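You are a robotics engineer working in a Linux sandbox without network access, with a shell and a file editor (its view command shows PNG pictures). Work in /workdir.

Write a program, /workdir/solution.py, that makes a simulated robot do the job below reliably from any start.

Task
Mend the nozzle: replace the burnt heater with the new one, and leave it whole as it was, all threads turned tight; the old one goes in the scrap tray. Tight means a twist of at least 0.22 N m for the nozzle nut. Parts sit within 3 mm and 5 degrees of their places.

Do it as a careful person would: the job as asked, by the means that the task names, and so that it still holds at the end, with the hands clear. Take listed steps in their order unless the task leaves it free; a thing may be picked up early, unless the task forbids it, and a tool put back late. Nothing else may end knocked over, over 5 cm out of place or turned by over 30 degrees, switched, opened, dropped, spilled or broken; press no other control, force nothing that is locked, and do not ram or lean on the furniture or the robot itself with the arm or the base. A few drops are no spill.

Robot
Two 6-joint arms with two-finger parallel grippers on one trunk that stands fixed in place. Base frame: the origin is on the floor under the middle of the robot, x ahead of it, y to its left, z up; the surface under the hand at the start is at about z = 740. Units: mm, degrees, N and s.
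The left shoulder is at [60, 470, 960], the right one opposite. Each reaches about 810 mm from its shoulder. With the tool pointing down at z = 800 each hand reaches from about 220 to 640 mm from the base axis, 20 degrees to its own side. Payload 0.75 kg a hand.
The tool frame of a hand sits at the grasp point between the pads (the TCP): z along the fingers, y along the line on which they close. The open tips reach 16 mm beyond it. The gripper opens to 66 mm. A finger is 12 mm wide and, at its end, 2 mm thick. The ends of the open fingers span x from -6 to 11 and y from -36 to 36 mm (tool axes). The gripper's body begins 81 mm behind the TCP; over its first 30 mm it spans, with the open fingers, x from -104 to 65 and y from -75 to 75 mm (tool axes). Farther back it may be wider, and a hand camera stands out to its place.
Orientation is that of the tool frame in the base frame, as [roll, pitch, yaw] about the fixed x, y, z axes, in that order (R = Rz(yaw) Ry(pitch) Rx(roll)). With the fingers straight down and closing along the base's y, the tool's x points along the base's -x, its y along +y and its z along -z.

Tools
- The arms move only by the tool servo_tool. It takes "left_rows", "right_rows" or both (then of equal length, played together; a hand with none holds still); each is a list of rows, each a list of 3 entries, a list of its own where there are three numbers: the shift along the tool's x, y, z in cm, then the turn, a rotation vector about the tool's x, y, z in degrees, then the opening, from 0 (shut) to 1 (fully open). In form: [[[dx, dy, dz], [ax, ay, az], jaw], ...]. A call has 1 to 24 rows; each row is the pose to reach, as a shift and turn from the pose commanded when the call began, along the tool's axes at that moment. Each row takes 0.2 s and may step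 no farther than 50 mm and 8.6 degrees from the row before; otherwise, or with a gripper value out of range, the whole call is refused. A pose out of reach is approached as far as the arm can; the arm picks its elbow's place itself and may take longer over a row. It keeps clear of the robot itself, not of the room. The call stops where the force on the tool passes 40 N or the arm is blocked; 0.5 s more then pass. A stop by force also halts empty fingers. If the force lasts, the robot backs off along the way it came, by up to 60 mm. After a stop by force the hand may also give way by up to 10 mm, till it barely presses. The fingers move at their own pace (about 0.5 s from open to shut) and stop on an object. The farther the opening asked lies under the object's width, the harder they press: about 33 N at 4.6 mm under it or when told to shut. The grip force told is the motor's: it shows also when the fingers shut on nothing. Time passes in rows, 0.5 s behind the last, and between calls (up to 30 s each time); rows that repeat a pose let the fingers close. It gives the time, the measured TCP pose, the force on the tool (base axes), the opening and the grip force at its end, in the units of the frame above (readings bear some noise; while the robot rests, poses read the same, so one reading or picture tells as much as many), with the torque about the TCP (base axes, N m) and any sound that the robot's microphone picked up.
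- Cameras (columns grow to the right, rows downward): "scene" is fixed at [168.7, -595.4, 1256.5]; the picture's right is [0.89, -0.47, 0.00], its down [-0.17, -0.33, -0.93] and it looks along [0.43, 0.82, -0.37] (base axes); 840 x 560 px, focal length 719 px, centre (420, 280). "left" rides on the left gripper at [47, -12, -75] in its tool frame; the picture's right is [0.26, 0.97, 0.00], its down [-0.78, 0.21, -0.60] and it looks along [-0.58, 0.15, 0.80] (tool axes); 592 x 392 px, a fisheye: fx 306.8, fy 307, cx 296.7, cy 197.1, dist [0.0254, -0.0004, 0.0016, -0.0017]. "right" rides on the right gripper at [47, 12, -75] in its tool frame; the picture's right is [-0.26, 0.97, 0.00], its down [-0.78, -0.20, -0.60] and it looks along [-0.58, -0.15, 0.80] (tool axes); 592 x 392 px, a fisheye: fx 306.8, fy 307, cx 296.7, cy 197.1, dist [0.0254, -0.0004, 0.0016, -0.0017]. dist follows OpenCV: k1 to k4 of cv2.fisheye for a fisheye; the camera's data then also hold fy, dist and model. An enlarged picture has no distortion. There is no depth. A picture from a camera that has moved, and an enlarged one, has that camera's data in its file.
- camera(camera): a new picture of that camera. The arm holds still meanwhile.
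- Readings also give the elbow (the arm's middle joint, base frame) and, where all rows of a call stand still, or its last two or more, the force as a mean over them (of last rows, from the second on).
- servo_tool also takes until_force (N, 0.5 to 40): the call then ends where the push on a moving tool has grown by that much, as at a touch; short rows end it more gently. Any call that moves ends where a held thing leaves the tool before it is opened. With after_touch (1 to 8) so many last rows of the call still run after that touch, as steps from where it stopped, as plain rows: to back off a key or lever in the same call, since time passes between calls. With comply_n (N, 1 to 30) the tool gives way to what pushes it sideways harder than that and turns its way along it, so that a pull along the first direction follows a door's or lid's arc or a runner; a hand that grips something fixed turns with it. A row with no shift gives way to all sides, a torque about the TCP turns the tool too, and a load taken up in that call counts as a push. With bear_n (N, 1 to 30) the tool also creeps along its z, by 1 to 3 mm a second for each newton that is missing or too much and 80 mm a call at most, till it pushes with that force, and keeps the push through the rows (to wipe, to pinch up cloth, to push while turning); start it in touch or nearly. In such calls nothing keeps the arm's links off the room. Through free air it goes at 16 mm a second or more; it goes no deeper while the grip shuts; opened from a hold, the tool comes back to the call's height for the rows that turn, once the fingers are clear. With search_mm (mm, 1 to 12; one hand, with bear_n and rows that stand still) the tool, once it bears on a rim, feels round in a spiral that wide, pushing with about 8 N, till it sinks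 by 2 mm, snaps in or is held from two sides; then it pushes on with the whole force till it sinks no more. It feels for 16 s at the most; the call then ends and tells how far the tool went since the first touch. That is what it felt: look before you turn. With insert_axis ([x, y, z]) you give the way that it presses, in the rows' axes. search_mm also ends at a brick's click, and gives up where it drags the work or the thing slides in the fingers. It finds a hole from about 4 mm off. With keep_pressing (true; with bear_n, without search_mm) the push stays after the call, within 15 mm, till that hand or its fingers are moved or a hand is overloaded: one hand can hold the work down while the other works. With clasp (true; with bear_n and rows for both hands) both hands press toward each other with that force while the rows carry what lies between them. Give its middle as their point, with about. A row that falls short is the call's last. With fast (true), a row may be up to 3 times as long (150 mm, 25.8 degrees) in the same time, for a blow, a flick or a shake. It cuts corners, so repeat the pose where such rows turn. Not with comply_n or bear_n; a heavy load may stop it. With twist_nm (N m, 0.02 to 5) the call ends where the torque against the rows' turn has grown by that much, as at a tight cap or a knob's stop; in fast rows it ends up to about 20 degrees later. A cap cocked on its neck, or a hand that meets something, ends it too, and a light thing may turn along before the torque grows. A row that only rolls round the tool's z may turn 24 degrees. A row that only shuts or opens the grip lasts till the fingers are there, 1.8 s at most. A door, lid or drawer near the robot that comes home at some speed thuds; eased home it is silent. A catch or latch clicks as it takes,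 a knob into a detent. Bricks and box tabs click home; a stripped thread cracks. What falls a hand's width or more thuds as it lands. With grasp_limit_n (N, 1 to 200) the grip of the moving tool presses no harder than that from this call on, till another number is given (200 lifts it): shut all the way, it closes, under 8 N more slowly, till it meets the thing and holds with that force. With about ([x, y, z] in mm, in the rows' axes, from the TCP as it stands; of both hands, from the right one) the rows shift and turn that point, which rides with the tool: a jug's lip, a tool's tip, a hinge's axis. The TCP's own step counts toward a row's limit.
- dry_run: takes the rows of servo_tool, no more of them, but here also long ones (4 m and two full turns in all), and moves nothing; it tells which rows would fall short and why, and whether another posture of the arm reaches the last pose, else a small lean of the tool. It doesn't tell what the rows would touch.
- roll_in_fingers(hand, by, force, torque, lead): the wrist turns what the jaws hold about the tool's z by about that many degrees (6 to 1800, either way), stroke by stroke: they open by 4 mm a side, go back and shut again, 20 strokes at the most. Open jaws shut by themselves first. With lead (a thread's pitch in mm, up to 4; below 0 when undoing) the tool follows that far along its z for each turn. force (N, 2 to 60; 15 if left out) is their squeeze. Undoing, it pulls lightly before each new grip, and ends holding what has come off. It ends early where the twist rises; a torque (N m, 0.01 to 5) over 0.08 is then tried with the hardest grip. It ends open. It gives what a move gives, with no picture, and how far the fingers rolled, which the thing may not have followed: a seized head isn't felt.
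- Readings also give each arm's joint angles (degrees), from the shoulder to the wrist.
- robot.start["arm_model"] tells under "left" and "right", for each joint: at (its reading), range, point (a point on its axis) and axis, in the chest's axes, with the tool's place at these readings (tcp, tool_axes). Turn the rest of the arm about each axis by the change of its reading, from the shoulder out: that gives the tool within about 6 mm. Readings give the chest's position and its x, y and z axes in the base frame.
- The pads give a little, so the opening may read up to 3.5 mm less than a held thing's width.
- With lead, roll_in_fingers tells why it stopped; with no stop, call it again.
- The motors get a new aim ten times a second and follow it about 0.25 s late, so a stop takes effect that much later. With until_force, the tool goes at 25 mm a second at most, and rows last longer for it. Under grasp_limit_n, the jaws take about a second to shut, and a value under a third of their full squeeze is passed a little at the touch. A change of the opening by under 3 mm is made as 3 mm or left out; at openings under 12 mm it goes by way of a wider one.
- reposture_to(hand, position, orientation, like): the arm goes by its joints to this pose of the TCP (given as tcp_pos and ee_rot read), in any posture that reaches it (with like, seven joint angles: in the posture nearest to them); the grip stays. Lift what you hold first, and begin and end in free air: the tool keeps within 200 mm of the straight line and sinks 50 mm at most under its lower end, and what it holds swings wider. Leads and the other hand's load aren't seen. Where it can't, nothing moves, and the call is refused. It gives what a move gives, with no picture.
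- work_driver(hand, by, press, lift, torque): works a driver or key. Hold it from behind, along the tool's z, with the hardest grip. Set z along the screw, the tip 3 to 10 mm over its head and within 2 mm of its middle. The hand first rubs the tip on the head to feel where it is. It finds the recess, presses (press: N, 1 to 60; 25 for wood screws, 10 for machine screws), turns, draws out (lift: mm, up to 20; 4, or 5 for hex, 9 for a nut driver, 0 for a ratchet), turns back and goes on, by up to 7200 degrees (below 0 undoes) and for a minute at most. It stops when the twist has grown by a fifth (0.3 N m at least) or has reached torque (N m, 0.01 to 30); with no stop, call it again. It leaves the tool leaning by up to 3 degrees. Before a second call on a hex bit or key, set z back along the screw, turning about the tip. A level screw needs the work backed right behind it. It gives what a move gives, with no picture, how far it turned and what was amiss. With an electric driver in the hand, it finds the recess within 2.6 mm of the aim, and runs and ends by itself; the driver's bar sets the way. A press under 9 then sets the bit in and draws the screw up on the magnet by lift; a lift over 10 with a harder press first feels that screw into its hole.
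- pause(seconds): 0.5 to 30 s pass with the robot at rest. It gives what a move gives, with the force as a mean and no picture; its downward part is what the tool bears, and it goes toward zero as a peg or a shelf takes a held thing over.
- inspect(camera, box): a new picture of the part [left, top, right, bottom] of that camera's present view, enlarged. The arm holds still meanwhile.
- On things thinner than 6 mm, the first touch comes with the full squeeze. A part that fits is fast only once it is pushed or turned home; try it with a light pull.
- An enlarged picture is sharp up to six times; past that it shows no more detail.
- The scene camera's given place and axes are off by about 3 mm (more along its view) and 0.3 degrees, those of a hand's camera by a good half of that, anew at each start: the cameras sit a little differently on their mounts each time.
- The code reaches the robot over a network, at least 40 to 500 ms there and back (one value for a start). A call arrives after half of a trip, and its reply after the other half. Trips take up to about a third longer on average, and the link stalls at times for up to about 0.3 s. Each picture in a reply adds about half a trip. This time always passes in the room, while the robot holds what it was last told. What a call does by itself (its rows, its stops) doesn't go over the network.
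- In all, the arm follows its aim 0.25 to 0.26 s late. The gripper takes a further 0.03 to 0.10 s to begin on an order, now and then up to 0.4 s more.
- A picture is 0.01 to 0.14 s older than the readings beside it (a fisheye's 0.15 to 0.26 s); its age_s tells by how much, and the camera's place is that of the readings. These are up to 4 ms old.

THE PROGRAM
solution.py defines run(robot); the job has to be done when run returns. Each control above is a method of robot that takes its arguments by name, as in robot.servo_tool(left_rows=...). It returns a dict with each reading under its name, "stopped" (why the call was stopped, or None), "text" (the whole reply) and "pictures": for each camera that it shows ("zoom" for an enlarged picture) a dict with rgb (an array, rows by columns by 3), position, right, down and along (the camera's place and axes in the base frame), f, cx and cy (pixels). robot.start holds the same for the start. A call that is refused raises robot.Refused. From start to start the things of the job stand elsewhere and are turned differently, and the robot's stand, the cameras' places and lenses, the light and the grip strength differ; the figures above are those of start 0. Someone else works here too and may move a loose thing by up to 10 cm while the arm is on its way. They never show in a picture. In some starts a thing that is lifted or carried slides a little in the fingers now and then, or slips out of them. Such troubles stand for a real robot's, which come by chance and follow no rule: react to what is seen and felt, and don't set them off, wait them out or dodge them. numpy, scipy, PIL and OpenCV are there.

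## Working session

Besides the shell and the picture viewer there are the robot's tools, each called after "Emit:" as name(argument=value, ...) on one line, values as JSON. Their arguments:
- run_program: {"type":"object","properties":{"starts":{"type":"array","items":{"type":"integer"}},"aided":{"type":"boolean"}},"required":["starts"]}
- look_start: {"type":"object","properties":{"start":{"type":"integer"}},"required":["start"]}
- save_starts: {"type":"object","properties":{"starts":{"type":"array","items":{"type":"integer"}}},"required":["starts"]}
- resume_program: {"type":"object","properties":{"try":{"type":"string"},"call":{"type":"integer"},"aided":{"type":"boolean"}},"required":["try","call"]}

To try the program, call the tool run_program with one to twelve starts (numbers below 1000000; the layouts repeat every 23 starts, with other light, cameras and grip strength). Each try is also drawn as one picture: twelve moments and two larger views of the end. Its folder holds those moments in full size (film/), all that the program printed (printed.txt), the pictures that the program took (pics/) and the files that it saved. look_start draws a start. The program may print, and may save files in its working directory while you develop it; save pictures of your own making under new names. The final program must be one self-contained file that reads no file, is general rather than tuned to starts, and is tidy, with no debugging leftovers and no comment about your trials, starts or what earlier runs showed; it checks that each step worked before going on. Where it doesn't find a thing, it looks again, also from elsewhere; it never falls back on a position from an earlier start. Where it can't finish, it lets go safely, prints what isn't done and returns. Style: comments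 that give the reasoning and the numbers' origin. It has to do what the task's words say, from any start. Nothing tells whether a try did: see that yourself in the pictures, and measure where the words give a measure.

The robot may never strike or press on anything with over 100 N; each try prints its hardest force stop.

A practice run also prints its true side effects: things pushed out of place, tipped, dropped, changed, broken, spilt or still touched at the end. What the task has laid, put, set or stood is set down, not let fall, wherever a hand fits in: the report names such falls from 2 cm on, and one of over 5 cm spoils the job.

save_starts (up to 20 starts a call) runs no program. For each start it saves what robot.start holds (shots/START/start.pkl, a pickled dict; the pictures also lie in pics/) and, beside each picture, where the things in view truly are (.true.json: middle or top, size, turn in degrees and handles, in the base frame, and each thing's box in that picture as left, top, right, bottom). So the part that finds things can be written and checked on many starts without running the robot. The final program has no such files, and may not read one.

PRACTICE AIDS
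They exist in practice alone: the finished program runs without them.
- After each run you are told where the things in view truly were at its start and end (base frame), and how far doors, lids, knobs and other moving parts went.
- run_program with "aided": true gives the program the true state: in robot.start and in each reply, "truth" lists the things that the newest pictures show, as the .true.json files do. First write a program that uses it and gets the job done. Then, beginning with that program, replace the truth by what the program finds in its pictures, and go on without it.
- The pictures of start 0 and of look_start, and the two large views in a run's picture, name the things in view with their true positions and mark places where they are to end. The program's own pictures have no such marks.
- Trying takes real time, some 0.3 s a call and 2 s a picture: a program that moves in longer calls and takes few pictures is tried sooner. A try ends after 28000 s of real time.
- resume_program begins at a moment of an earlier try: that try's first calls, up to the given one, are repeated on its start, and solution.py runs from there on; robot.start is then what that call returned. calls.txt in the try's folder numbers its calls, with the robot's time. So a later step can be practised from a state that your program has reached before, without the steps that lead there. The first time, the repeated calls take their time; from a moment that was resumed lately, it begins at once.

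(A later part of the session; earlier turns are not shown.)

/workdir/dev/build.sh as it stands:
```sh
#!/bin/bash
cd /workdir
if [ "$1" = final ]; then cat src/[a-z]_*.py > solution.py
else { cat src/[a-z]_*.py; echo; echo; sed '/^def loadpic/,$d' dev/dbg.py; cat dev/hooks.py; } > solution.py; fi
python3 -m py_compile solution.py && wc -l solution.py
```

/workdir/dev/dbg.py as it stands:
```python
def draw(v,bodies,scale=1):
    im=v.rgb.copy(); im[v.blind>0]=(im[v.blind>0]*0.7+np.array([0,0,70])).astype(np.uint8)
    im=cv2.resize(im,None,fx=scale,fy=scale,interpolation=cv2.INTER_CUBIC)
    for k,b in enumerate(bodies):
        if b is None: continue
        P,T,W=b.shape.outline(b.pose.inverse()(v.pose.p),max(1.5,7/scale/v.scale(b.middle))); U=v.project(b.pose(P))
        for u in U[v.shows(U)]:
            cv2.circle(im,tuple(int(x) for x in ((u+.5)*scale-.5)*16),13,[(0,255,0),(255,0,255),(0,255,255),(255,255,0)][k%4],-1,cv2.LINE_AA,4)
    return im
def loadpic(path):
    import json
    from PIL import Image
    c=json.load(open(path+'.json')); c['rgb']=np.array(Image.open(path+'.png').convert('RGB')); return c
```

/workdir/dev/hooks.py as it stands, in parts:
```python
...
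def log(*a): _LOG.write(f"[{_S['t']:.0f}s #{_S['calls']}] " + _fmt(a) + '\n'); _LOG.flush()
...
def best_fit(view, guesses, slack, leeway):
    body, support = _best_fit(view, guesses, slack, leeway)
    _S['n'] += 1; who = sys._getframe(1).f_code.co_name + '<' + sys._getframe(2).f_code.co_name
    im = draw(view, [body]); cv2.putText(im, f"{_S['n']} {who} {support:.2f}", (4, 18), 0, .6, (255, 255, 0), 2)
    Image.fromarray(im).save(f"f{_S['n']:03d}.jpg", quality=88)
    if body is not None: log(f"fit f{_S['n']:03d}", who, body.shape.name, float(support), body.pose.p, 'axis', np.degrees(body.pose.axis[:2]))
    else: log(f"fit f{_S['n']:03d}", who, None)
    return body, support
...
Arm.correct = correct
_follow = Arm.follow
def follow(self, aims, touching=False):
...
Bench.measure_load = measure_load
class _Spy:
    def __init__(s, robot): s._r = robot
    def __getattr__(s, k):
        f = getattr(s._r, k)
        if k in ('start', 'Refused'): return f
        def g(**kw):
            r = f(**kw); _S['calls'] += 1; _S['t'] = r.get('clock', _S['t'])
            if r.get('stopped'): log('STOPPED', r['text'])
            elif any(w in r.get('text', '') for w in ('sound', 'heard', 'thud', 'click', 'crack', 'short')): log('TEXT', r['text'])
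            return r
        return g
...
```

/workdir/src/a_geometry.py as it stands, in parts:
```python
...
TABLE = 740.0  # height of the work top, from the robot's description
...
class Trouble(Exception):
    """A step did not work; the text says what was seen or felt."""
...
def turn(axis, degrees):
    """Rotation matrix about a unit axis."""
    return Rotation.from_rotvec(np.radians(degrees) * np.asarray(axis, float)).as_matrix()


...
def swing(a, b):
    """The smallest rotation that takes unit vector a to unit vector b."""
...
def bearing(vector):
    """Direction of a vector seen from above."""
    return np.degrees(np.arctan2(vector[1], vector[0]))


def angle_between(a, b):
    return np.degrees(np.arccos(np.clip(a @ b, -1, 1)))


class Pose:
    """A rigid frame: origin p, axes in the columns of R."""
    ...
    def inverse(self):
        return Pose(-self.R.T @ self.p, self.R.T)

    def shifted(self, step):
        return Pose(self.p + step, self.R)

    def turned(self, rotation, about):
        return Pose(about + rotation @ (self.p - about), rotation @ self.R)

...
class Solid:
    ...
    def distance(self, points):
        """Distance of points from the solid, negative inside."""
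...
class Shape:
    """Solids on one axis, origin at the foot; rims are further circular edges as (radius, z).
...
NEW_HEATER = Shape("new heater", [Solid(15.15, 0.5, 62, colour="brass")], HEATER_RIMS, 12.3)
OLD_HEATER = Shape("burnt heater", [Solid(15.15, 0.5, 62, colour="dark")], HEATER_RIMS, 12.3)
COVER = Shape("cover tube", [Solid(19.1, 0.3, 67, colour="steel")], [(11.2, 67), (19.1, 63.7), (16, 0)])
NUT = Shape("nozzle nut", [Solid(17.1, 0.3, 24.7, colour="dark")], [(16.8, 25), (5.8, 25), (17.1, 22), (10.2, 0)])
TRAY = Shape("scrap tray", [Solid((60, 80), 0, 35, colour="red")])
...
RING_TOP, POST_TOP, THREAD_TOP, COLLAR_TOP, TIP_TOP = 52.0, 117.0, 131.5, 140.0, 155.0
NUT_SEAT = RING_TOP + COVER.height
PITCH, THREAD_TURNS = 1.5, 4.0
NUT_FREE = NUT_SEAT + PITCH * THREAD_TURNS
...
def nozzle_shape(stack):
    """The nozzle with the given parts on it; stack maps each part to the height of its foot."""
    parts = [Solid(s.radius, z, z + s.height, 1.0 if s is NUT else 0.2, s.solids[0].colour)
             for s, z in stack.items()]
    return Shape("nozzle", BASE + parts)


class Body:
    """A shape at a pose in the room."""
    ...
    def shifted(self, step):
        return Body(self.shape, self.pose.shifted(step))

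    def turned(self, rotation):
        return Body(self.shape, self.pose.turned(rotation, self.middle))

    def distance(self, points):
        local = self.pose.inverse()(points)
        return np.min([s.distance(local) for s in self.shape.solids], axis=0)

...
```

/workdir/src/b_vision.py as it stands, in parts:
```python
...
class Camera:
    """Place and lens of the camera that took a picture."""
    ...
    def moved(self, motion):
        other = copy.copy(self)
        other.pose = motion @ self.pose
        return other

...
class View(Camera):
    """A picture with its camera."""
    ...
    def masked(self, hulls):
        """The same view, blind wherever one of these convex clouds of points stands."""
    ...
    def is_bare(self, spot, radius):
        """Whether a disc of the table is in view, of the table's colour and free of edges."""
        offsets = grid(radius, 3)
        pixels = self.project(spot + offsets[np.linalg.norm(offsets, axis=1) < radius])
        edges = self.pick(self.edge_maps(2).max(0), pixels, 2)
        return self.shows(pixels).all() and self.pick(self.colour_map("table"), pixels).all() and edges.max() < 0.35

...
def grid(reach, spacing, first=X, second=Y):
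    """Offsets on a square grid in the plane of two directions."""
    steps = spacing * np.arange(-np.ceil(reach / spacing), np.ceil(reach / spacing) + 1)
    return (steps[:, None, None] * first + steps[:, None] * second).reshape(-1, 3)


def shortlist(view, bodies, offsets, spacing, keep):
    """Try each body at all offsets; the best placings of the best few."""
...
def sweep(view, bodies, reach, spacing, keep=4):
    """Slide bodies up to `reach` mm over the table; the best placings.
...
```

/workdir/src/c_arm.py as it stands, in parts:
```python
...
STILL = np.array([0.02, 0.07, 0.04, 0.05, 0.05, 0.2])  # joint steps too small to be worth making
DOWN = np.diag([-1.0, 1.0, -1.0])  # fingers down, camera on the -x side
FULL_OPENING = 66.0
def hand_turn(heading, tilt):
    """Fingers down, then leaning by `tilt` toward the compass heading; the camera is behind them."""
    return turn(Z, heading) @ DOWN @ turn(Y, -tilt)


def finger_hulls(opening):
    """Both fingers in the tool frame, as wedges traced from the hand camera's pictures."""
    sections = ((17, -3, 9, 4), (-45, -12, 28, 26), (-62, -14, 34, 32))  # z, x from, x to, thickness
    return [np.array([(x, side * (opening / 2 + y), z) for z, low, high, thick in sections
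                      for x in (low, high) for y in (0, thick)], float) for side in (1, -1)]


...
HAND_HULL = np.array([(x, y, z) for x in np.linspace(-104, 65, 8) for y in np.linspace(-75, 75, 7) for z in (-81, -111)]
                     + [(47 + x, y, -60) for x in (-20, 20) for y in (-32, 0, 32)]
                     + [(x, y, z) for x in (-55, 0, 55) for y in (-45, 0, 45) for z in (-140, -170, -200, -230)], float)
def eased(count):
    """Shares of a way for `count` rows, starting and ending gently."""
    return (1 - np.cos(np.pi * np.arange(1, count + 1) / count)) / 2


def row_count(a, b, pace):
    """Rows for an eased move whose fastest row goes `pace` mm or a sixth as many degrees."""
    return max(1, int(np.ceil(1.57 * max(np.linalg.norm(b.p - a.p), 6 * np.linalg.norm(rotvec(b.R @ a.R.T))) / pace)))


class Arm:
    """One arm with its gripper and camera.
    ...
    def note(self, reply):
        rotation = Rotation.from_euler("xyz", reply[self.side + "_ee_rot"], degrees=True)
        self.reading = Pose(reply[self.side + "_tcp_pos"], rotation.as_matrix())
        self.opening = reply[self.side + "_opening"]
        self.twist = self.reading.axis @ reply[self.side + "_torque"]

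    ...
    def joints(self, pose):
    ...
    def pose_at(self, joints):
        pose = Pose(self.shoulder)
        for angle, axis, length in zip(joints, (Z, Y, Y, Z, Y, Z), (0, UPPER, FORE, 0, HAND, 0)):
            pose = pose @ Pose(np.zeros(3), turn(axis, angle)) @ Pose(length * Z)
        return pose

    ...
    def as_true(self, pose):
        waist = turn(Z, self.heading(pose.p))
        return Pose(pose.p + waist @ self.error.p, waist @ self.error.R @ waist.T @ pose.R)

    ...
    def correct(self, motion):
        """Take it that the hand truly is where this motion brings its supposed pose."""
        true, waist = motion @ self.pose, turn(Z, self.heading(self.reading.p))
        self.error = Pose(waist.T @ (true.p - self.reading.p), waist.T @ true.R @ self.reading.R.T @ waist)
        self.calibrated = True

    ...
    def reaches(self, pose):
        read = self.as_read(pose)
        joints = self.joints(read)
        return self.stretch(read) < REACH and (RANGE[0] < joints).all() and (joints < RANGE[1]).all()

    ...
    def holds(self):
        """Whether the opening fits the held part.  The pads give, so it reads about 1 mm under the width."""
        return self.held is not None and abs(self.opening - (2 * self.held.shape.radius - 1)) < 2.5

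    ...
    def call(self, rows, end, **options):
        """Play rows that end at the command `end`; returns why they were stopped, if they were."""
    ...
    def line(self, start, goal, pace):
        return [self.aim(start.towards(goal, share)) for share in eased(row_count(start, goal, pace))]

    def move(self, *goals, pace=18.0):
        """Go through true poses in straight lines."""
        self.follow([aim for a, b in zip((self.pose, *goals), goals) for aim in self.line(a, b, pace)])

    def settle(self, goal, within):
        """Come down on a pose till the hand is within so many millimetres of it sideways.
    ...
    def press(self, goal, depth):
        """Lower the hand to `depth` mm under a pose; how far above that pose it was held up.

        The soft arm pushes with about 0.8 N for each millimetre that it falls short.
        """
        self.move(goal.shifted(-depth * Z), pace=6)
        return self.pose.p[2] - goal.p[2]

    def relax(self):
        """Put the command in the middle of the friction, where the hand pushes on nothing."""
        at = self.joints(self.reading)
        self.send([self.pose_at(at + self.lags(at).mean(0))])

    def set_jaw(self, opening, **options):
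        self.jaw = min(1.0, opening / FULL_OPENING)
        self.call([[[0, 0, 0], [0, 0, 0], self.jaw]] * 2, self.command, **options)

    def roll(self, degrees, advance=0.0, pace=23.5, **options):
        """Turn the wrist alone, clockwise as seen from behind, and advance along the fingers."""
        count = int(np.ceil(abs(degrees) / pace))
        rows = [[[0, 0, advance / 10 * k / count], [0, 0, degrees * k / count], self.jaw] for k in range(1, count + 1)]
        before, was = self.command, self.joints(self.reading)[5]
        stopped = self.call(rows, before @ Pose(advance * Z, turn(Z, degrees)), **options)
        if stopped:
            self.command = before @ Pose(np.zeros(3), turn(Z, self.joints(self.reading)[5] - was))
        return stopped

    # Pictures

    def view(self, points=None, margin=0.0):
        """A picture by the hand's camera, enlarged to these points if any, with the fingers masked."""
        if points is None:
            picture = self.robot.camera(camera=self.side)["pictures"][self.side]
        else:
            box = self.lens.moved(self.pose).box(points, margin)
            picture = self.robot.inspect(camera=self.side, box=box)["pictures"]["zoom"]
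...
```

```bash
cd /workdir && cat > src/d_job.py <<'E'


# ---------------------------------------------------------------- the bench

LIKELY, SURE = 0.3, 0.48  # support for a closer look, and to trust a fit; right fits get 0.55 to 0.85
UPRIGHT = ((20, 20, 0.3), (0.05, 0.05, 10))  # leeway of a thing that stands on the table
SEAT = {OLD_HEATER: RING_TOP, NEW_HEATER: RING_TOP, COVER: RING_TOP, NUT: NUT_FREE}
MIDDLE = np.array([500, 0, TABLE])  # of what the arms can reach
POST_TILT = 15  # lean of the hand at the post: enough for reach, little enough to see the base


def standing(shape, point):
    return Body(shape, Pose([point[0], point[1], TABLE]))


def spread(a, b):
    """Distance of two points seen from above."""
    return np.linalg.norm((a - b)[:2])


class Bench:
    """What is known of the things on the table, and the ways to look at them and move among them."""

    def __init__(self, robot):
        self.robot = robot
        self.arms = [Arm(robot, "left"), Arm(robot, "right")]
        self.arm = None  # the one at work; the other rests
        self.scene_lens, self.scene_error = Camera(robot.start["pictures"]["scene"]), Pose(np.zeros(3))
        self.base = None  # pose of the nozzle's plate
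        self.stack = {COVER: RING_TOP, OLD_HEATER: RING_TOP, NUT: NUT_SEAT}
        self.loose = {}
        self.lost = {}  # where a missing thing was last

    @property
    def nozzle(self):
        hidden = (OLD_HEATER, NEW_HEATER) if COVER in self.stack else ()
        return Body(nozzle_shape({s: z for s, z in self.stack.items() if s not in hidden}), self.base)

    def on_post(self, shape, height):
        return Body(shape, Pose(self.base(height * Z)))

    def bodies(self, but=()):
        return ([self.nozzle] if self.base else []) + [b for s, b in self.loose.items() if s not in but]

    def nearest_arm(self, point):
        return min(self.arms, key=lambda arm: spread(arm.shoulder, point))

    # Moving

    def clearance(self, tool):
        """How near the hand at this pose, with its load, comes to the table and the known things."""
        hulls = [HAND_HULL, *finger_hulls(FULL_OPENING)] + ([self.arm.held.points()] if self.arm.held else [])
        points = tool(np.concatenate(hulls))
        return min([points[:, 2].min() - TABLE] + [body.distance(points).min() for body in self.bodies()])

    def travel(self, goal):
        """Go up, across by the joints and down, as high as the things on the way ask for."""
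        arm, start = self.arm, self.arm.pose
        if row_count(start, goal, 30) < 3:
            return arm.move(goal)
        room = min(30, self.clearance(start) - 3, self.clearance(goal) - 3)
        for height in min(max(start.p[2], goal.p[2]), TABLE + 250) + np.arange(0, 260, 30):
            up, over = (pose.shifted(max(0, height - pose.p[2]) * Z) for pose in (start, goal))
            first, last = arm.aim(up), arm.aim(over)
            count = max(row_count(up, over, 30), int(np.abs(last - first).max() / 4))
            across = [first + share * (last - first) for share in eased(count)]
            if all(self.clearance(arm.as_true(arm.pose_at(joints))) > room for joints in across):
                return arm.follow(arm.line(start, up, 30) + across + arm.line(over, goal, 30))
        raise Trouble("there is no free way for the hand")

    def rest(self):
        """Draw the hand back and up, clear of the work, the other arm and the scene camera's view."""
        heading = -62 * np.sign(self.arm.shoulder[1])
        self.travel(Pose(self.arm.shoulder + turn(Z, heading) @ [300, 0, 120], hand_turn(heading, 0)))

    def use(self, arm):
        if arm is not self.arm:
            self.rest()
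            self.arm = arm
        if self.base and not arm.calibrated:
            self.view_nozzle()

    def stand_off(self, point, short, height, tilt):
        """Bring the hand to a look-out short of a point.  The farther it must stay, the more it leans."""
        heading, away = self.arm.heading(point), spread(point, self.arm.shoulder)
        radius = np.clip(away - short, 260, 500)
        tilt = np.clip(tilt + np.degrees(np.arctan2(away - short - radius, height + 150)), -10, 25)
        place = self.arm.shoulder + turn(Z, heading) @ X * radius
        self.travel(Pose([*place[:2], TABLE + height], hand_turn(heading, tilt)))

    # Looking

    def scene(self, points=None, margin=0.0):
        """A picture by the scene camera, enlarged to these points if any."""
        if points is None:
            picture = self.robot.camera(camera="scene")["pictures"]["scene"]
        else:
            box = self.scene_lens.moved(self.scene_error).box(points, margin)
            picture = self.robot.inspect(camera="scene", box=box)["pictures"]["zoom"]
        return View(picture).moved(self.scene_error)

    def outlooks(self, around=None):
        """Bring one camera after another to bear on the table; yields the way to take its pictures."""
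        places = [MIDDLE + [x, y, 0] for y in (120, -120, 400, -400) for x in (-80, 150)]
        for place in ([] if around is None else [around]) + [None] + places:
            if place is None:
                self.rest()
                yield self.scene
            else:
                if spread(place, self.arm.shoulder) > 650:
                    self.use(self.nearest_arm(place))
                self.stand_off(place, 60, 300, -10)
                yield self.arm.view

    def sight(self, look, body, slack, leeway, variants=()):
        """Fit a body that is within `slack` mm of its supposed place, in an enlarged picture."""
        view = look(body.points(), slack + 6)
        away = np.linalg.norm(body.middle - view.pose.p)
        nearer = [other for other in self.loose.values()
                  if other.shape not in (body.shape, TRAY) and np.linalg.norm(other.middle - view.pose.p) < away]
        if self.arm.held:
            nearer.append(self.arm.load())
        view = view.masked([hull for other in nearer for hull in other.hulls(1.5)])
        spacing = np.clip(slack / 6, 1.5, 4)
        return best_fit(view, sweep(view, [body, *variants], slack, spacing, 2), spacing, leeway)

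    def find_nozzle(self):
        """The round stem is found first, whatever the plate's turn; then the plate."""
        whole = nozzle_shape({COVER: RING_TOP, NUT: NUT_SEAT})
        for look in self.outlooks():
            view = look()
            stems = sweep(view, [standing(Shape("stem", whole.solids[2:]), MIDDLE)], 450, 5)
            guesses = [best for stem in stems for best in shortlist(
                view, [Body(whole, stem.pose).turned(turn(Z, a)) for a in range(-90, 90, 10)], grid(8, 4), 4, 1)]
            seen, support = best_fit(view, guesses, 3, UPRIGHT if look == self.scene else (20, 6))
            if support > SURE:
                self.base = Pose([*seen.pose.p[:2], TABLE], turn(Z, bearing(seen.pose.R @ X)))
                return look == self.scene
        raise Trouble("the nozzle was not found")

    def search(self, look, shape, around):
        """Look for a loose thing, near its last place first.  An enlarged picture must bear out a find."""
        view = look().masked([hull for body in self.bodies([shape, TRAY]) for hull in body.hulls()])
        turns, spacing = ([0], 5) if shape.round else (range(-90, 90, 15), 12)
        for middle, reach in ([] if around is None else [(around, 130)]) + [(MIDDLE, 560)]:
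            guesses = sweep(view, [standing(shape, middle).turned(turn(Z, a)) for a in turns], reach, spacing)
            seen, support = best_fit(view, guesses, 0.6 * spacing, UPRIGHT)
            if support > LIKELY and shape.round:
                seen, support = self.sight(look, seen, 6, (8, 1))
            if support > (SURE if shape.round else LIKELY):
                return seen
        return None

    def height_on_post(self, shape, low, high):
        """Height of a part's foot if it shows on the post between these heights, else None."""
        part = self.on_post(shape, low)
        view = self.arm.view(np.r_[part.points(), self.on_post(shape, high).points()], 6)
        guesses = [best for z in np.arange(0, high - low + 1, 4)
                   for best in shortlist(view, [part.shifted(z * Z)], grid(1, 1, X, Y), 1.5, 1)]
        guesses = [guess for z in np.arange(0, high - low + 1, 2)
                   for guess in [part.shifted(z * Z)]]
        seen, support = best_fit(view, shortlist(view, guesses, grid(1.5, 1.5), 1.5, 4), 1.5, ((0.3, 0.3, 10), 0.3))
        return seen.pose.p[2] - TABLE if support > SURE - 0.08 else None

    def locate(self, shape):
        """Where a thing is; a missing one is searched for."""
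        around = self.lost.pop(shape, None)
        if around is not None and shape in SEAT and spread(around, self.base.p) < 25:
            self.view_nozzle()
            height = self.height_on_post(shape, SEAT[shape] - 6, COLLAR_TOP + 2)
            if height:
                self.stack[shape] = height
        if shape in self.stack:
            return self.on_post(shape, self.stack[shape])
        if shape not in self.loose:
            for look in self.outlooks(around):
                seen = self.search(look, shape, around)
                if seen:
                    self.loose[shape] = seen
                    break
            else:
                raise Trouble(f"the {shape.name} was not found")
        return self.loose[shape]

    def forget(self, body):
        self.stack.pop(body.shape, None)
        self.loose.pop(body.shape, None)
        self.lost[body.shape] = body.middle

    def view_nozzle(self):
        self.stand_off(self.base.p, 75, 215, POST_TILT)
        self.calibrate()

    def calibrate(self, close=False):
        """Look at the nozzle and put any difference down to the arm's readings.

        close: the hand has moved little since the last look, so only its position is corrected.
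        """
        arm, nozzle = self.arm, self.nozzle
        tries = [(4, (3, 0.05))] * close + [(6, (5, 0.5)), (16, (20, 2))] * arm.calibrated + [(55, (20, 8))]
        for slack, leeway in tries:
            variants = [nozzle.shifted(z * Z).turned(turn(Z, a)) for z in (-14, 0, 14) for a in (-4, 0, 4) if slack > 20]
            seen, support = self.sight(arm.view, nozzle, slack, leeway, variants)
            if support > LIKELY and slack > 20:  # a first rough fit is followed by a sharper picture
                seen, support = self.sight(arm.view, seen, 6, leeway)
            if support > SURE:
                return arm.correct(nozzle.pose @ seen.pose.inverse())
        raise Trouble("the hand's camera does not show the nozzle as it should be")

    def measure_load(self):
        """See how the part sits in the fingers: it may have slid along the pads or swung between them."""
        arm = self.arm
        load, tool = arm.load(), arm.pose
        if not arm.holds():
            raise Trouble(f"the fingers are {arm.opening:.0f} mm apart and don't hold the {load.shape.name}")
        for reach, swings in ((15, range(-12, 13, 3)), (30, range(-45, 46, 3))):
            view = arm.view(load.points(), reach - 4)
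            swung = [Body(load.shape, load.pose.turned(turn(tool.R @ Y, a), tool.p)) for a in swings]
            guesses = shortlist(view, swung, grid(reach, reach / 15, tool.R @ X, tool.axis), reach / 15, 4)
            seen, support = best_fit(view, [load] + guesses, 1.2, (5, 5))
            if support > SURE:
                arm.held = Body(load.shape, arm.pose.inverse() @ seen.pose)
                return
        raise Trouble(f"the {load.shape.name} does not show in the fingers as it should")

    def spots(self, shape, middle):
        """A part stood on each bare place of the table round a point, nearest first."""
        self.stand_off(middle, 60, 300, -10)
        view = self.arm.view().masked(self.arm.load().hulls(3) if self.arm.held else [])
        places = middle + grid(180, 20)
        room = np.min([body.distance(places + 5 * Z) for body in self.bodies([shape])], axis=0)
        places = sorted(places[room > 70], key=lambda place: spread(place, middle))
        return [standing(shape, place) for place in places if view.is_bare(place, 42)][:25]
E
cat > src/e_steps.py <<'E'


# ---------------------------------------------------------------- moving the parts

GRIP_HEIGHT = {NUT: 21.0, COVER: 52.0, NEW_HEATER: 47.0, OLD_HEATER: 47.0}  # the tips reach 17 mm lower
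APPROACH = 75.0  # from this far back along the fingers the camera sees all of a part
OVER_TIP = TIP_TOP + 14
CLEARANCE = 10.0
# Heights of its foot at which a part meets a wider step of the nozzle.  The cover's second one
# is where its narrow top, 64 mm over its foot, meets the thread.
NARROWS = {NEW_HEATER: (THREAD_TOP, POST_TOP), COVER: (RING_TOP + NEW_HEATER.height, THREAD_TOP - 64),
           NUT: (COLLAR_TOP, THREAD_TOP)}
# Offsets (outward, sideways) for tries at such a step.  Pressing drives the hand outward, so inward comes first.
PECKS = ((-0.2, 0), (-0.9, 0), (-0.2, 1), (-0.2, -1), (0.8, 0), (-1.8, 0), (-1, 1.6), (-1, -1.6), (1, 1.4), (1, -1.4))


def backed(tool, distance=APPROACH):
    return tool.shifted(-distance * tool.axis)


def tool_for(body, held, heading):
    """The tool pose that puts a held part at a body's place, with the fingers closing across a heading."""
    axis = body.pose.axis
    level = swing(held.pose.axis, axis)
    now, wanted = np.cross(level @ Y, axis), np.cross(turn(Z, heading) @ Y, axis)
    level = turn(axis, np.degrees(np.arctan2(np.cross(now, wanted) @ axis, now @ wanted))) @ level
    return Pose(body.pose.p - level @ held.pose.p, level)


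def gripped(shape, tilt):
    """A part in the tool frame, as a hand that leans by `tilt` takes it."""
    return Body(shape, Pose(GRIP_HEIGHT[shape] * Z, hand_turn(0, tilt)).inverse())


class Handling(Bench):
    """Taking, carrying and putting down the round parts."""

    def is_on_post(self, body):
        return spread(body.pose.p, self.base.p) < 5

    def rise(self, body):
        """How far a part goes straight up from its place before it is free."""
        return TABLE + OVER_TIP - body.pose.p[2] if self.is_on_post(body) else 45

    def has_room(self, tool, body):
        fingers, hand = tool(np.concatenate(finger_hulls(FULL_OPENING))), tool(HAND_HULL)
        return hand[:, 2].min() > TABLE + CLEARANCE and all(
            other.distance(hand if other.distance(body.pose.p[None])[0] < 1 else np.r_[hand, fingers]).min() > CLEARANCE
            for other in self.bodies([body.shape]))

    def heading_for(self, arm, body, held):
        """A direction from which the hand can hold a part at this place, come, go and lift it; or None."""
        for swerve in (0, 15, -15, 30, -30, 50, -50, 75, -75):
            heading = arm.heading(body.pose.p) + swerve
            tool = tool_for(body, held, heading)
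            if all(arm.reaches(pose) and self.has_room(pose, body)
                   for pose in (tool, tool.shifted(self.rise(body) * Z), backed(tool))):
                return heading
        return None

    def plan(self, body, goals):
        """(arm, grip, goal) for one carry to the first goal that allows it, with the least lean; or None."""
        steepest = POST_TILT if self.is_on_post(goals[0]) else 35 if self.is_on_post(body) else 55
        for tilt in range(POST_TILT, steepest + 1, 10):
            grip = gripped(body.shape, tilt)
            for arm in sorted(self.arms, key=lambda arm: arm is not self.arm):
                if self.heading_for(arm, body, grip) is not None:
                    for goal in goals:
                        if self.heading_for(arm, goal, grip) is not None:
                            return arm, grip, goal
        return None

    def take(self, body, grip):
        arm, shape = self.arm, body.shape
        heading = self.heading_for(arm, body, grip)
        if heading is None:
            raise Trouble(f"the hand can't get at the {shape.name}")
        arm.jaw = 1.0
        self.travel(backed(tool_for(body, grip, heading)))
        if self.is_on_post(body):
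            self.calibrate()
        else:  # it may have been moved, so the last look comes just before the fingers pass its top
            body = self.confirm(body, 30)
            arm.move(backed(tool_for(body, grip, heading), 45))
            body = self.confirm(body, 8)
        arm.settle(tool_for(body, grip, heading), 1.0)
        self.forget(body)
        arm.held = Body(shape, arm.pose.inverse() @ body.pose)
        arm.set_jaw(0, grasp_limit_n=200)
        if not arm.holds():
            raise Trouble(f"the fingers closed to {arm.opening:.0f} mm and missed the {shape.name}")
        self.lift(self.rise(body))
        self.measure_load()

    def lift(self, rise):
        """Go straight up, a short way first, so that a part that is still fast isn't tugged at."""
        arm, start = self.arm, self.arm.pose
        arm.move(start.shifted(16 * Z), pace=8)
        if arm.pose.p[2] < start.p[2] + 3:
            arm.relax()
            self.let_go()
            raise Trouble("the part does not come up")
        arm.move(start.shifted(max(rise, 16) * Z), pace=14)

    def confirm(self, body, slack):
        """A loose thing as the hand's camera shows it now."""
        seen, support = self.sight(self.arm.view, body, slack, ((20, 20, 2), 0.5))
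        if support < SURE:
            self.forget(body)
            raise Trouble(f"the {body.shape.name} is not where it was")
        self.loose[body.shape] = seen
        return seen

    def let_go(self):
        """Open without a jerk and back off along the fingers; returns the part where it was left."""
        arm = self.arm
        arm.relax()
        left = arm.load()
        self.forget(left)
        arm.set_jaw(2 * left.shape.radius + 18)
        arm.held = None
        arm.move(backed(arm.pose))
        arm.set_jaw(FULL_OPENING)
        return left

    def aim_at(self, goal):
        heading = self.heading_for(self.arm, goal, self.arm.held)
        if heading is None:
            raise Trouble(f"as the {goal.shape.name} sits in the fingers, the hand can't bring it there")
        return heading

    def stand(self, place):
        """Set the held part down by touch."""
        arm, heading = self.arm, self.aim_at(place)
        self.travel(tool_for(place.shifted(50 * Z), arm.held, heading))
        self.measure_load()
        if TRAY in self.loose and self.loose[TRAY].distance(place.pose.p[None])[0] < 0:
            self.check_tray(place)
        tool = tool_for(place, arm.held, heading)
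        if arm.press(tool, -12) > 22:
            raise Trouble(f"something is in the way of the {place.shape.name}")
        if not any(arm.press(tool, depth) > 4 - depth for depth in (7, 13, 19)):
            raise Trouble(f"the {place.shape.name} did not meet the table")
        left = self.let_go()
        self.confirm(Body(place.shape, Pose(left.pose.p)), 10)
        del self.lost[place.shape]

    def check_tray(self, place):
        pass

    def thread_on(self, seat):
        """Lower the held part over the post, with a fresh aim before each narrow place."""
        arm, shape, heading = self.arm, seat.shape, self.aim_at(seat)

        def at(height, offset=(0, 0)):
            return tool_for(self.on_post(shape, height).shifted(turn(Z, heading) @ [*offset, 0]), arm.held, heading)

        self.travel(at(OVER_TIP + 4))
        self.measure_load()
        self.calibrate()
        arm.settle(at(TIP_TOP + 3), 1.5)
        for level in NARROWS[shape]:
            for offset in PECKS:
                if abs(arm.load().pose.p[2] - TABLE - level - 5) > 3:
                    arm.move(at(level + 5), pace=8)
                self.measure_load()
                self.calibrate(close=True)
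                arm.settle(at(level + 4, offset), 0.6)
                short = arm.press(at(level, offset), 9)
                note("peck", shape.name, level, offset, short, arm.load().pose.p - self.base.p)
                if short < -3:
                    break
            else:
                raise Trouble(f"the {shape.name} does not go over the post")
        if arm.pose.p[2] > at(SEAT[shape] + 16).p[2]:
            arm.move(at(SEAT[shape] + 10), pace=10)
        short = arm.press(at(SEAT[shape]), 7)
        note("seat", short)
        self.let_go()
        self.stack[shape] = SEAT[shape]
        self.calibrate()
        height = self.height_on_post(shape, SEAT[shape] - 6, SEAT[shape] + 24)
        note("sits", height)
        if height is None:
            del self.stack[shape]
            raise Trouble(f"the {shape.name} does not show on the post")
        del self.lost[shape]
        if height > SEAT[shape] + 2.5:
            self.stack[shape] = height
            raise Trouble(f"the {shape.name} sits {height - SEAT[shape]:.0f} mm too high")

    def parking(self, shape):
        """Places between the nozzle and the arm that works on it."""
        self.use(self.nearest_arm(self.base.p))
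        return self.spots(shape, self.base.p - 150 * turn(Z, self.arm.heading(self.base.p)) @ X)

    def recover(self):
        """After a mishap, get the hand empty and clear."""
        arm = self.arm
        arm.relax()
        if arm.holds():
            load = arm.load()
            arm.move(arm.pose.shifted(max(0, self.rise(load) if self.is_on_post(load) else 30) * Z), pace=10)
            places = self.spots(load.shape, self.base.p - 150 * turn(Z, arm.heading(self.base.p)) @ X)
            place = next((p for p in places if self.heading_for(arm, p, arm.held) is not None), None)
            if place is None:
                raise Trouble(f"there is no place to set the {load.shape.name} down")
            self.stand(place)
        elif arm.held:
            self.let_go()

    def bring(self, shape, places):
        """Get a part to one of the places that a function lists, by way of the table if one grip can't do it."""
        for _ in range(10):
            try:
                self.recover()
                body, goals = self.locate(shape), places(shape)
                if not goals:
                    raise Trouble(f"there is no room for the {shape.name}")
                direct = self.plan(body, goals)
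                arm, grip, goal = direct or self.relay(body, goals)
                note("bring", shape.name, arm.side, "tilt", angle_between(grip.pose.axis, -Z), "from", body.pose.p, "to", goal.pose.p)
                self.use(arm)
                self.take(body, grip)
                self.thread_on(goal) if self.is_on_post(goal) else self.stand(goal)
                if direct:
                    return
            except Trouble as trouble:
                print(f"Trying again, since {trouble}.")
                note("TROUBLE", trouble)
        raise Trouble(f"the {shape.name} could not be brought to its place")

    def relay(self, body, goals):
        """A carry to a place from which a second one can finish."""
        for middle in (self.base.p * [1, 0, 1] - 130 * X, None):
            places = self.parking(body.shape) if middle is None else self.spots(body.shape, middle)
            places = [place for place in places[:12] if self.plan(place, goals)]
            first = places and self.plan(body, places)
            if first:
                return first
        raise Trouble(f"the {body.shape.name} is out of reach")


# ---------------------------------------------------------------- the job

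STROKE = 150.0  # the wrist rolls between minus and plus this
LEAD = PITCH * 2 * STROKE / 360
TURNING_HEIGHT = 23.0  # over the nut's foot; the tips then stay 6 mm clear of the wider cover
TIGHT, AIMED_TWIST = 0.22, 0.38
ROLL_FRICTION = 0.08  # the most that the wrist reads with nothing to turn


class Job(Handling):
    def survey(self):
        for self.arm in sorted(self.arms, key=lambda arm: abs(arm.pose.p[1])):
            self.rest()
        by_scene = self.find_nozzle()
        for shape in (TRAY, NEW_HEATER):
            seen = self.search(self.scene, shape, None)
            if seen:
                self.loose[shape] = seen
        self.arm = self.nearest_arm(self.base.p) if by_scene else self.arm
        self.use(self.nearest_arm(self.base.p))
        if by_scene:
            # The arm knows its place better than the scene camera does, so the map is moved to suit it.
            shift = (self.arm.reading.p - self.arm.pose.p) * [1, 1, 0]
            self.base, self.scene_error = self.base.shifted(shift), Pose(shift)
            self.loose = {shape: body.shifted(shift) for shape, body in self.loose.items()}
            self.arm.correct(Pose(shift))

    def nut_tool(self, height):
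        grip = Body(NUT, Pose(TURNING_HEIGHT * Z, DOWN).inverse())
        return tool_for(self.on_post(NUT, height), grip, self.arm.heading(self.base.p))

    def nut_height(self):
        """Look at the nut from just above it; the hand is then ready to come down on it."""
        self.use(self.nearest_arm(self.base.p))
        self.arm.jaw = 1.0
        self.travel(self.nut_tool(NUT_SEAT + 45))
        self.calibrate()
        height = self.height_on_post(NUT, NUT_SEAT - 4, NUT_FREE + 10)
        note("nut height", height)
        if height is None:
            raise Trouble("the nut does not show on the nozzle")
        self.stack[NUT] = height
        return height

    def wind_to(self, angle):
        self.arm.set_jaw(2 * NUT.radius + 14)
        self.arm.roll(angle - self.arm.joints(self.arm.command)[5])

    def grip_nut(self, height, angle):
        """Centre the hand on the nut with the wrist at this angle, and shut it."""
        arm = self.arm
        self.wind_to(angle)
        tool = self.nut_tool(height)
        arm.settle(tool @ Pose(np.zeros(3), turn(Z, angle - arm.aim(tool)[5])), 1.0)
        arm.set_jaw(0, grasp_limit_n=200)
        note("grip", arm.pose.p - self.base.p, arm.opening)
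        if abs(arm.opening - (2 * NUT.radius - 1)) > 2.5:
            raise Trouble(f"the fingers closed to {arm.opening:.0f} mm, not on the nut")

    def leave_nut(self):
        self.arm.relax()
        self.wind_to(0)
        self.arm.move(self.nut_tool(NUT_SEAT + 45))

    def unscrew(self):
        """Undo the thread's length and a turn more, and see that the nut has come up by as much."""
        for _ in range(4):
            height = self.nut_height()
            if height > NUT_FREE - 1.5:
                return
            try:
                self.arm.settle(self.nut_tool(height + 6), 1.5)
                self.calibrate(close=True)
                for stroke in range(round((THREAD_TURNS + 1) * PITCH / LEAD)):
                    self.grip_nut(min(height + stroke * LEAD, NUT_FREE), STROKE)
                    self.arm.roll(-2 * STROKE, -LEAD)
                    note("stroke", stroke, self.arm.pose.p - self.base.p, self.arm.opening, self.arm.twist)
            except Trouble as trouble:
                print(f"Trying again, since {trouble}.")
                note("TROUBLE", trouble)
            self.leave_nut()
        raise Trouble("the nut did not come undone")

    def tighten(self):
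        """Turn on in small steps; the greatest twist that the nut has borne."""
        arm, most = self.arm, 0.0
        for _ in range(14):
            arm.roll(1.5)
            note("tighten", arm.twist, arm.joints(arm.reading)[5], arm.joints(arm.command)[5], arm.pose.p - self.base.p, arm.opening)
            most = max(most, -arm.twist)
            if most > AIMED_TWIST:
                break
        return most

    def screw(self):
        """Run the nut down till it resists, tighten it, and see that it is down on the cover."""
        arm, twist = self.arm, 0.0
        for _ in range(4):
            height = self.nut_height()
            if height < NUT_SEAT + 1.5 and twist > TIGHT + ROLL_FRICTION:
                return
            try:
                arm.settle(self.nut_tool(height + 6), 1.5)
                self.calibrate(close=True)
                for stroke in range(9):
                    self.grip_nut(max(height - stroke * LEAD, NUT_SEAT), -STROKE)
                    # At 40 degrees a second the wrist stops before the twist has grown much further.
                    stopped = arm.roll(2 * STROKE - 25, LEAD, pace=8, twist_nm=0.14)
                    note("stroke", stroke, arm.pose.p - self.base.p, arm.opening, arm.twist, arm.joints(arm.reading)[5], stopped)
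                    twist = self.tighten() if stopped or -arm.twist > 0.15 else 0.0
                    if twist > TIGHT + ROLL_FRICTION:
                        break
            except Trouble as trouble:
                print(f"Trying again, since {trouble}.")
                note("TROUBLE", trouble)
            self.leave_nut()
        raise Trouble("the nut did not get tight")

    def tray_places(self, shape):
        tray = self.locate(TRAY).pose
        places = sorted(grid(1, 1, 16 * X, 32 * Y), key=np.linalg.norm)
        return [Body(shape, Pose(tray(place + 4 * Z))) for place in places]

    def post_place(self, shape):
        return [self.on_post(shape, SEAT[shape])]

    def steps(self):
        return [("find the nozzle", self.survey),
                ("unscrew the nut", self.unscrew),
                ("take the nut off", lambda: self.bring(NUT, self.parking)),
                ("take the cover off", lambda: self.bring(COVER, self.parking)),
                ("put the burnt heater in the tray", lambda: self.bring(OLD_HEATER, self.tray_places)),
                ("fit the new heater", lambda: self.bring(NEW_HEATER, self.post_place)),
                ("fit the cover", lambda: self.bring(COVER, self.post_place)),
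                ("put the nut on", lambda: self.bring(NUT, self.post_place)),
                ("tighten the nut", self.screw)]


def run(robot):
    job = Job(robot)
    steps = job.steps()
    try:
        while steps:
            steps[0][1]()
            steps.pop(0)
        print("Done: the heater is replaced and the nut is tight.")
    except Trouble as trouble:
        print(f"Stopped, since {trouble}. Not done: {'; '.join(name for name, _ in steps)}.")
    for last_act in (job.recover, job.rest):
        try:
            last_act()
        except Trouble as trouble:
            print(f"While clearing the hand, {trouble}.")
E
python3 - <<'E'
p='/workdir/src/c_arm.py'; s=open(p).read()
a=s.index('    def roll(self'); b=s.index('    # Pictures')
s=s[:a]+'''    def roll(self, degrees, advance=0.0, pace=23.5, **options):
        """Turn the wrist alone, clockwise as seen from behind, and advance along the fingers.

        Returns why it was stopped, if it was.
        """
        count = int(np.ceil(abs(degrees) / pace))
        for first in range(0, count, 24):
            shares = np.arange(1, min(24, count - first) + 1) / count
            rows = [[[0, 0, advance / 10 * share], [0, 0, degrees * share], self.jaw] for share in shares]
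            end = self.command @ Pose(advance * shares[-1] * Z, turn(Z, degrees * shares[-1]))
            stopped = self.call(rows, end, **options)
            if stopped:
                return stopped
        return None

'''+s[b:]
open(p,'w').write(s)
p='/workdir/src/d_job.py'; s=open(p).read()
s=s.replace('''        guesses = [best for z in np.arange(0, high - low + 1, 4)
                   for best in shortlist(view, [part.shifted(z * Z)], grid(1, 1, X, Y), 1.5, 1)]
        guesses = [guess for z in np.arange(0, high - low + 1, 2)
                   for guess in [part.shifted(z * Z)]]
''','''        guesses = [part.shifted(z * Z) for z in np.arange(0, high - low + 1, 1.5)]
''')
open(p,'w').write(s)
p='/workdir/dev/hooks.py'; s=open(p).read()
a=s.index('_follow = '); b=s.index('class _Spy')
s=s[:a]+'''_follow = Arm.follow; _DATA = open('lag.txt', 'w')
def follow(self, aims):
    at = self.joints(self.reading); way = np.zeros(6)
    for aim in aims:
        mv = np.abs(aim - at) > STILL; way = np.where(mv, np.sign(aim - at), way); at = np.where(mv, aim, at)
    _follow(self, aims); g = self.pose_at(aims[-1]); w = turn(Z, -self.heading(g.p)); q = self.joints(self.reading)
    who = sys._getframe(2).f_code.co_name + '<' + sys._getframe(3).f_code.co_name
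    log('  follow', who, len(aims), 'at', self.pose.p, 'miss', w @ (g.p - self.reading.p), 'way', way.astype(int), 'lag', self.joints(self.command) - q)
    print(who, self.side, self.held.shape.name.replace(' ', '_') if self.held else '-', len(aims), *np.round(np.r_[q, way, self.joints(self.command) - q, w @ (g.p - self.reading.p)], 3), file=_DATA, flush=True)
Arm.follow = follow
_ml = Bench.measure_load
def measure_load(self):
    arm = self.arm; a = arm.held; _ml(self); h = arm.held
    log('  held', h.pose(GRIP_HEIGHT[h.shape] * Z), 'axis', np.degrees(np.arcsin(h.pose.axis[:2])), 'was', a.pose(GRIP_HEIGHT[h.shape] * Z), np.degrees(np.arcsin(a.pose.axis[:2])), 'opening', arm.opening)
Bench.measure_load = measure_load
'''+s[b:]
s=s.replace("if r.get('stopped'): log('STOPPED', r['text'])","if r.get('stopped'): log('STOPPED', r['stopped'], [l for l in r['text'].split('\\n') if 'force' in l or 'opening' in l or 'sound' in l or 'heard' in l])")
s=s.replace("log('TEXT', r['text'])","log('TEXT', [l for l in r['text'].split('\\n') if any(w in l for w in ('sound', 'heard', 'thud', 'click', 'crack', 'short'))])")
open(p,'w').write(s)
E
dev/build.sh
```

```text
1460 solution.py
```

Emit:
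run_program(starts=[0,5,10,2], aided=true)

```text
start 0: the program ran to its end; ended at 549 s after 290 calls; force stops 0; side effects: none; picture: runs/012_start0/film.png
truly, at the start (base frame, mm): insulating ring middle [490.0, 200.0, 787.0], turned -90.0 degrees; new heater middle [617.0, 241.0, 771.0], turned 145.0 degrees; cover tube middle [490.0, 200.0, 825.0], turned -90.0 degrees; copper tip middle [490.0, 200.0, 877.0], turned -90.0 degrees; nozzle nut middle [490.0, 200.0, 872.0], turned -90.0 degrees; scrap top [560.0, -40.0, 744.0], turned -90.0 degrees; geared core middle [360.0, 580.0, 780.0], turned -81.0 degrees; scrap tray middle [560.0, -40.0, 757.0], turned -90.0 degrees; tip holder middle [570.0, 570.0, 751.0], turned -90.0 degrees
truly, at the end (base frame, mm): insulating ring middle [490.0, 200.0, 787.0], turned -90.0 degrees; new heater middle [490.0, 200.0, 823.0], turned 121.0 degrees; cover tube middle [490.0, 199.0, 825.0], turned -88.0 degrees; copper tip middle [490.0, 200.0, 877.0], turned -90.0 degrees; nozzle nut middle [490.0, 200.0, 872.0], turned -88.0 degrees; burnt heater middle [557.0, -12.0, 775.0], turned -117.0 degrees; scrap top [561.0, -41.0, 744.0], turned -90.0 degrees
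Done: the heater is replaced and the nut is tight.

start 5: the program ran to its end; ended at 853 s after 409 calls; force stops 0; side effects: none; picture: runs/012_start5/film.png
truly, at the start (base frame, mm): insulating ring middle [490.0, 100.0, 787.0], turned -90.0 degrees; new heater middle [456.0, 222.0, 771.0], turned 58.0 degrees; cover tube middle [490.0, 100.0, 825.0], turned -90.0 degrees; copper tip middle [490.0, 100.0, 877.0], turned -90.0 degrees; nozzle nut middle [490.0, 100.0, 872.0], turned -90.0 degrees; scrap top [560.0, -140.0, 744.0], turned -90.0 degrees; scrap tray middle [560.0, -140.0, 757.0], turned -90.0 degrees
truly, at the end (base frame, mm): insulating ring middle [490.0, 100.0, 787.0], turned -89.0 degrees; new heater middle [456.0, 222.0, 771.0], turned 58.0 degrees; cover tube middle [347.0, 347.0, 759.0], turned -149.0 degrees; copper tip middle [490.0, 100.0, 877.0], turned -90.0 degrees; nozzle nut middle [357.0, 193.0, 753.0], turned -91.0 degrees; burnt heater middle [490.0, 100.0, 823.0], turned -89.0 degrees; scrap top [560.0, -140.0, 744.0], turned -90.0 degrees; geared core middle [360.0, 480.0, 780.0], turned -81.0 degrees
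Trying again, since the left arm was stopped: stopped in row 1 (left hand): the held thing left the tool; the commanded pose is now the measured one.
Trying again, since the cover tube was not found.
Trying again, since the cover tube was not found.
Trying again, since the cover tube was not found.
Trying again, since the cover tube was not found.
Trying again, since the cover tube is not where it was.
Trying again, since the cover tube was not found.
Trying again, since the cover tube was not found.
Trying again, since the cover tube was not found.
Trying again, since the cover tube was not found.
Stopped, since the cover tube could not be brought to its place. Not done: take the cover off; put the burnt heater in the tray; fit the new heater; fit the cover; put the nut on; tighten the nut.

start 10: the program ran to its end; ended at 1143 s after 589 calls; force stops 0; side effects: none; picture: runs/012_start10/film.png
truly, at the start (base frame, mm): insulating ring middle [540.0, 150.0, 787.0], turned -90.0 degrees; new heater middle [447.0, 72.0, 771.0], turned -127.0 degrees; cover tube middle [540.0, 150.0, 825.0], turned -90.0 degrees; copper tip middle [540.0, 150.0, 877.0], turned -90.0 degrees; nozzle nut middle [540.0, 150.0, 872.0], turned -90.0 degrees; scrap top [610.0, -90.0, 744.0], turned -90.0 degrees; geared core middle [410.0, 530.0, 780.0], turned -81.0 degrees; scrap tray middle [610.0, -90.0, 757.0], turned -90.0 degrees
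truly, at the end (base frame, mm): insulating ring middle [540.0, 150.0, 787.0], turned -90.0 degrees; new heater middle [540.0, 150.0, 823.0], turned -111.0 degrees; cover tube middle [282.0, 164.0, 759.0], turned -48.0 degrees; copper tip middle [540.0, 150.0, 877.0], turned -89.0 degrees; nozzle nut middle [420.0, 232.0, 753.0], turned -78.0 degrees; burnt heater middle [590.0, -125.0, 775.0], turned -133.0 degrees; scrap top [610.0, -90.0, 744.0], turned -90.0 degrees
Trying again, since the hand's camera does not show the nozzle as it should be.
Trying again, since the hand's camera does not show the nozzle as it should be.
Trying again, since the hand's camera does not show the nozzle as it should be.
Trying again, since the hand's camera does not show the nozzle as it should be.
Trying again, since the hand's camera does not show the nozzle as it should be.
Trying again, since the hand's camera does not show the nozzle as it should be.
Trying again, since the hand's camera does not show the nozzle as it should be.
Trying again, since the left arm was stopped: stopped in row 20 (left hand): the held thing left the tool; the commanded pose is now the measured one.
Trying again, since the cover tube was not found.
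Trying again, since the cover tube was not found.
Stopped, since the cover tube could not be brought to its place. Not done: fit the cover; put the nut on; tighten the nut.

start 2: the program ran to its end; ended at 1304 s after 683 calls; force stops 0; side effects: none; picture: runs/012_start2/film.png
truly, at the start (base frame, mm): insulating ring middle [490.0, -100.0, 787.0], turned -90.0 degrees; new heater middle [553.0, 41.0, 771.0], turned 146.0 degrees; cover tube middle [490.0, -100.0, 825.0], turned -90.0 degrees; copper tip middle [490.0, -100.0, 877.0], turned -90.0 degrees; nozzle nut middle [490.0, -100.0, 872.0], turned -90.0 degrees; scrap top [560.0, -340.0, 744.0], turned -90.0 degrees; geared core middle [360.0, 280.0, 780.0], turned -81.0 degrees
truly, at the end (base frame, mm): insulating ring middle [490.0, -100.0, 787.0], turned -90.0 degrees; new heater middle [490.0, -100.0, 823.0], turned 115.0 degrees; cover tube middle [399.0, -351.0, 773.0], turned -117.0 degrees; copper tip middle [490.0, -100.0, 877.0], turned -90.0 degrees; nozzle nut middle [375.0, -192.0, 753.0], turned -95.0 degrees; burnt heater middle [565.0, -338.0, 775.0], turned -119.0 degrees; scrap top [561.0, -340.0, 744.0], turned -90.0 degrees; geared core middle [360.0, 280.0, 780.0], turned -81.0 degrees
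Trying again, since the hand's camera does not show the nozzle as it should be.
Trying again, since the hand's camera does not show the nozzle as it should be.
Trying again, since the hand's camera does not show the nozzle as it should be.
Trying again, since the hand's camera does not show the nozzle as it should be.
Trying again, since the hand's camera does not show the nozzle as it should be.
Trying again, since the hand's camera does not show the nozzle as it should be.
Trying again, since the hand's camera does not show the nozzle as it should be.
Trying again, since the hand's camera does not show the nozzle as it should be.
Trying again, since the hand's camera does not show the nozzle as it should be.
Trying again, since the hand's camera does not show the nozzle as it should be.
Stopped, since the cover tube could not be brought to its place. Not done: fit the cover; put the nut on; tighten the nut.
```

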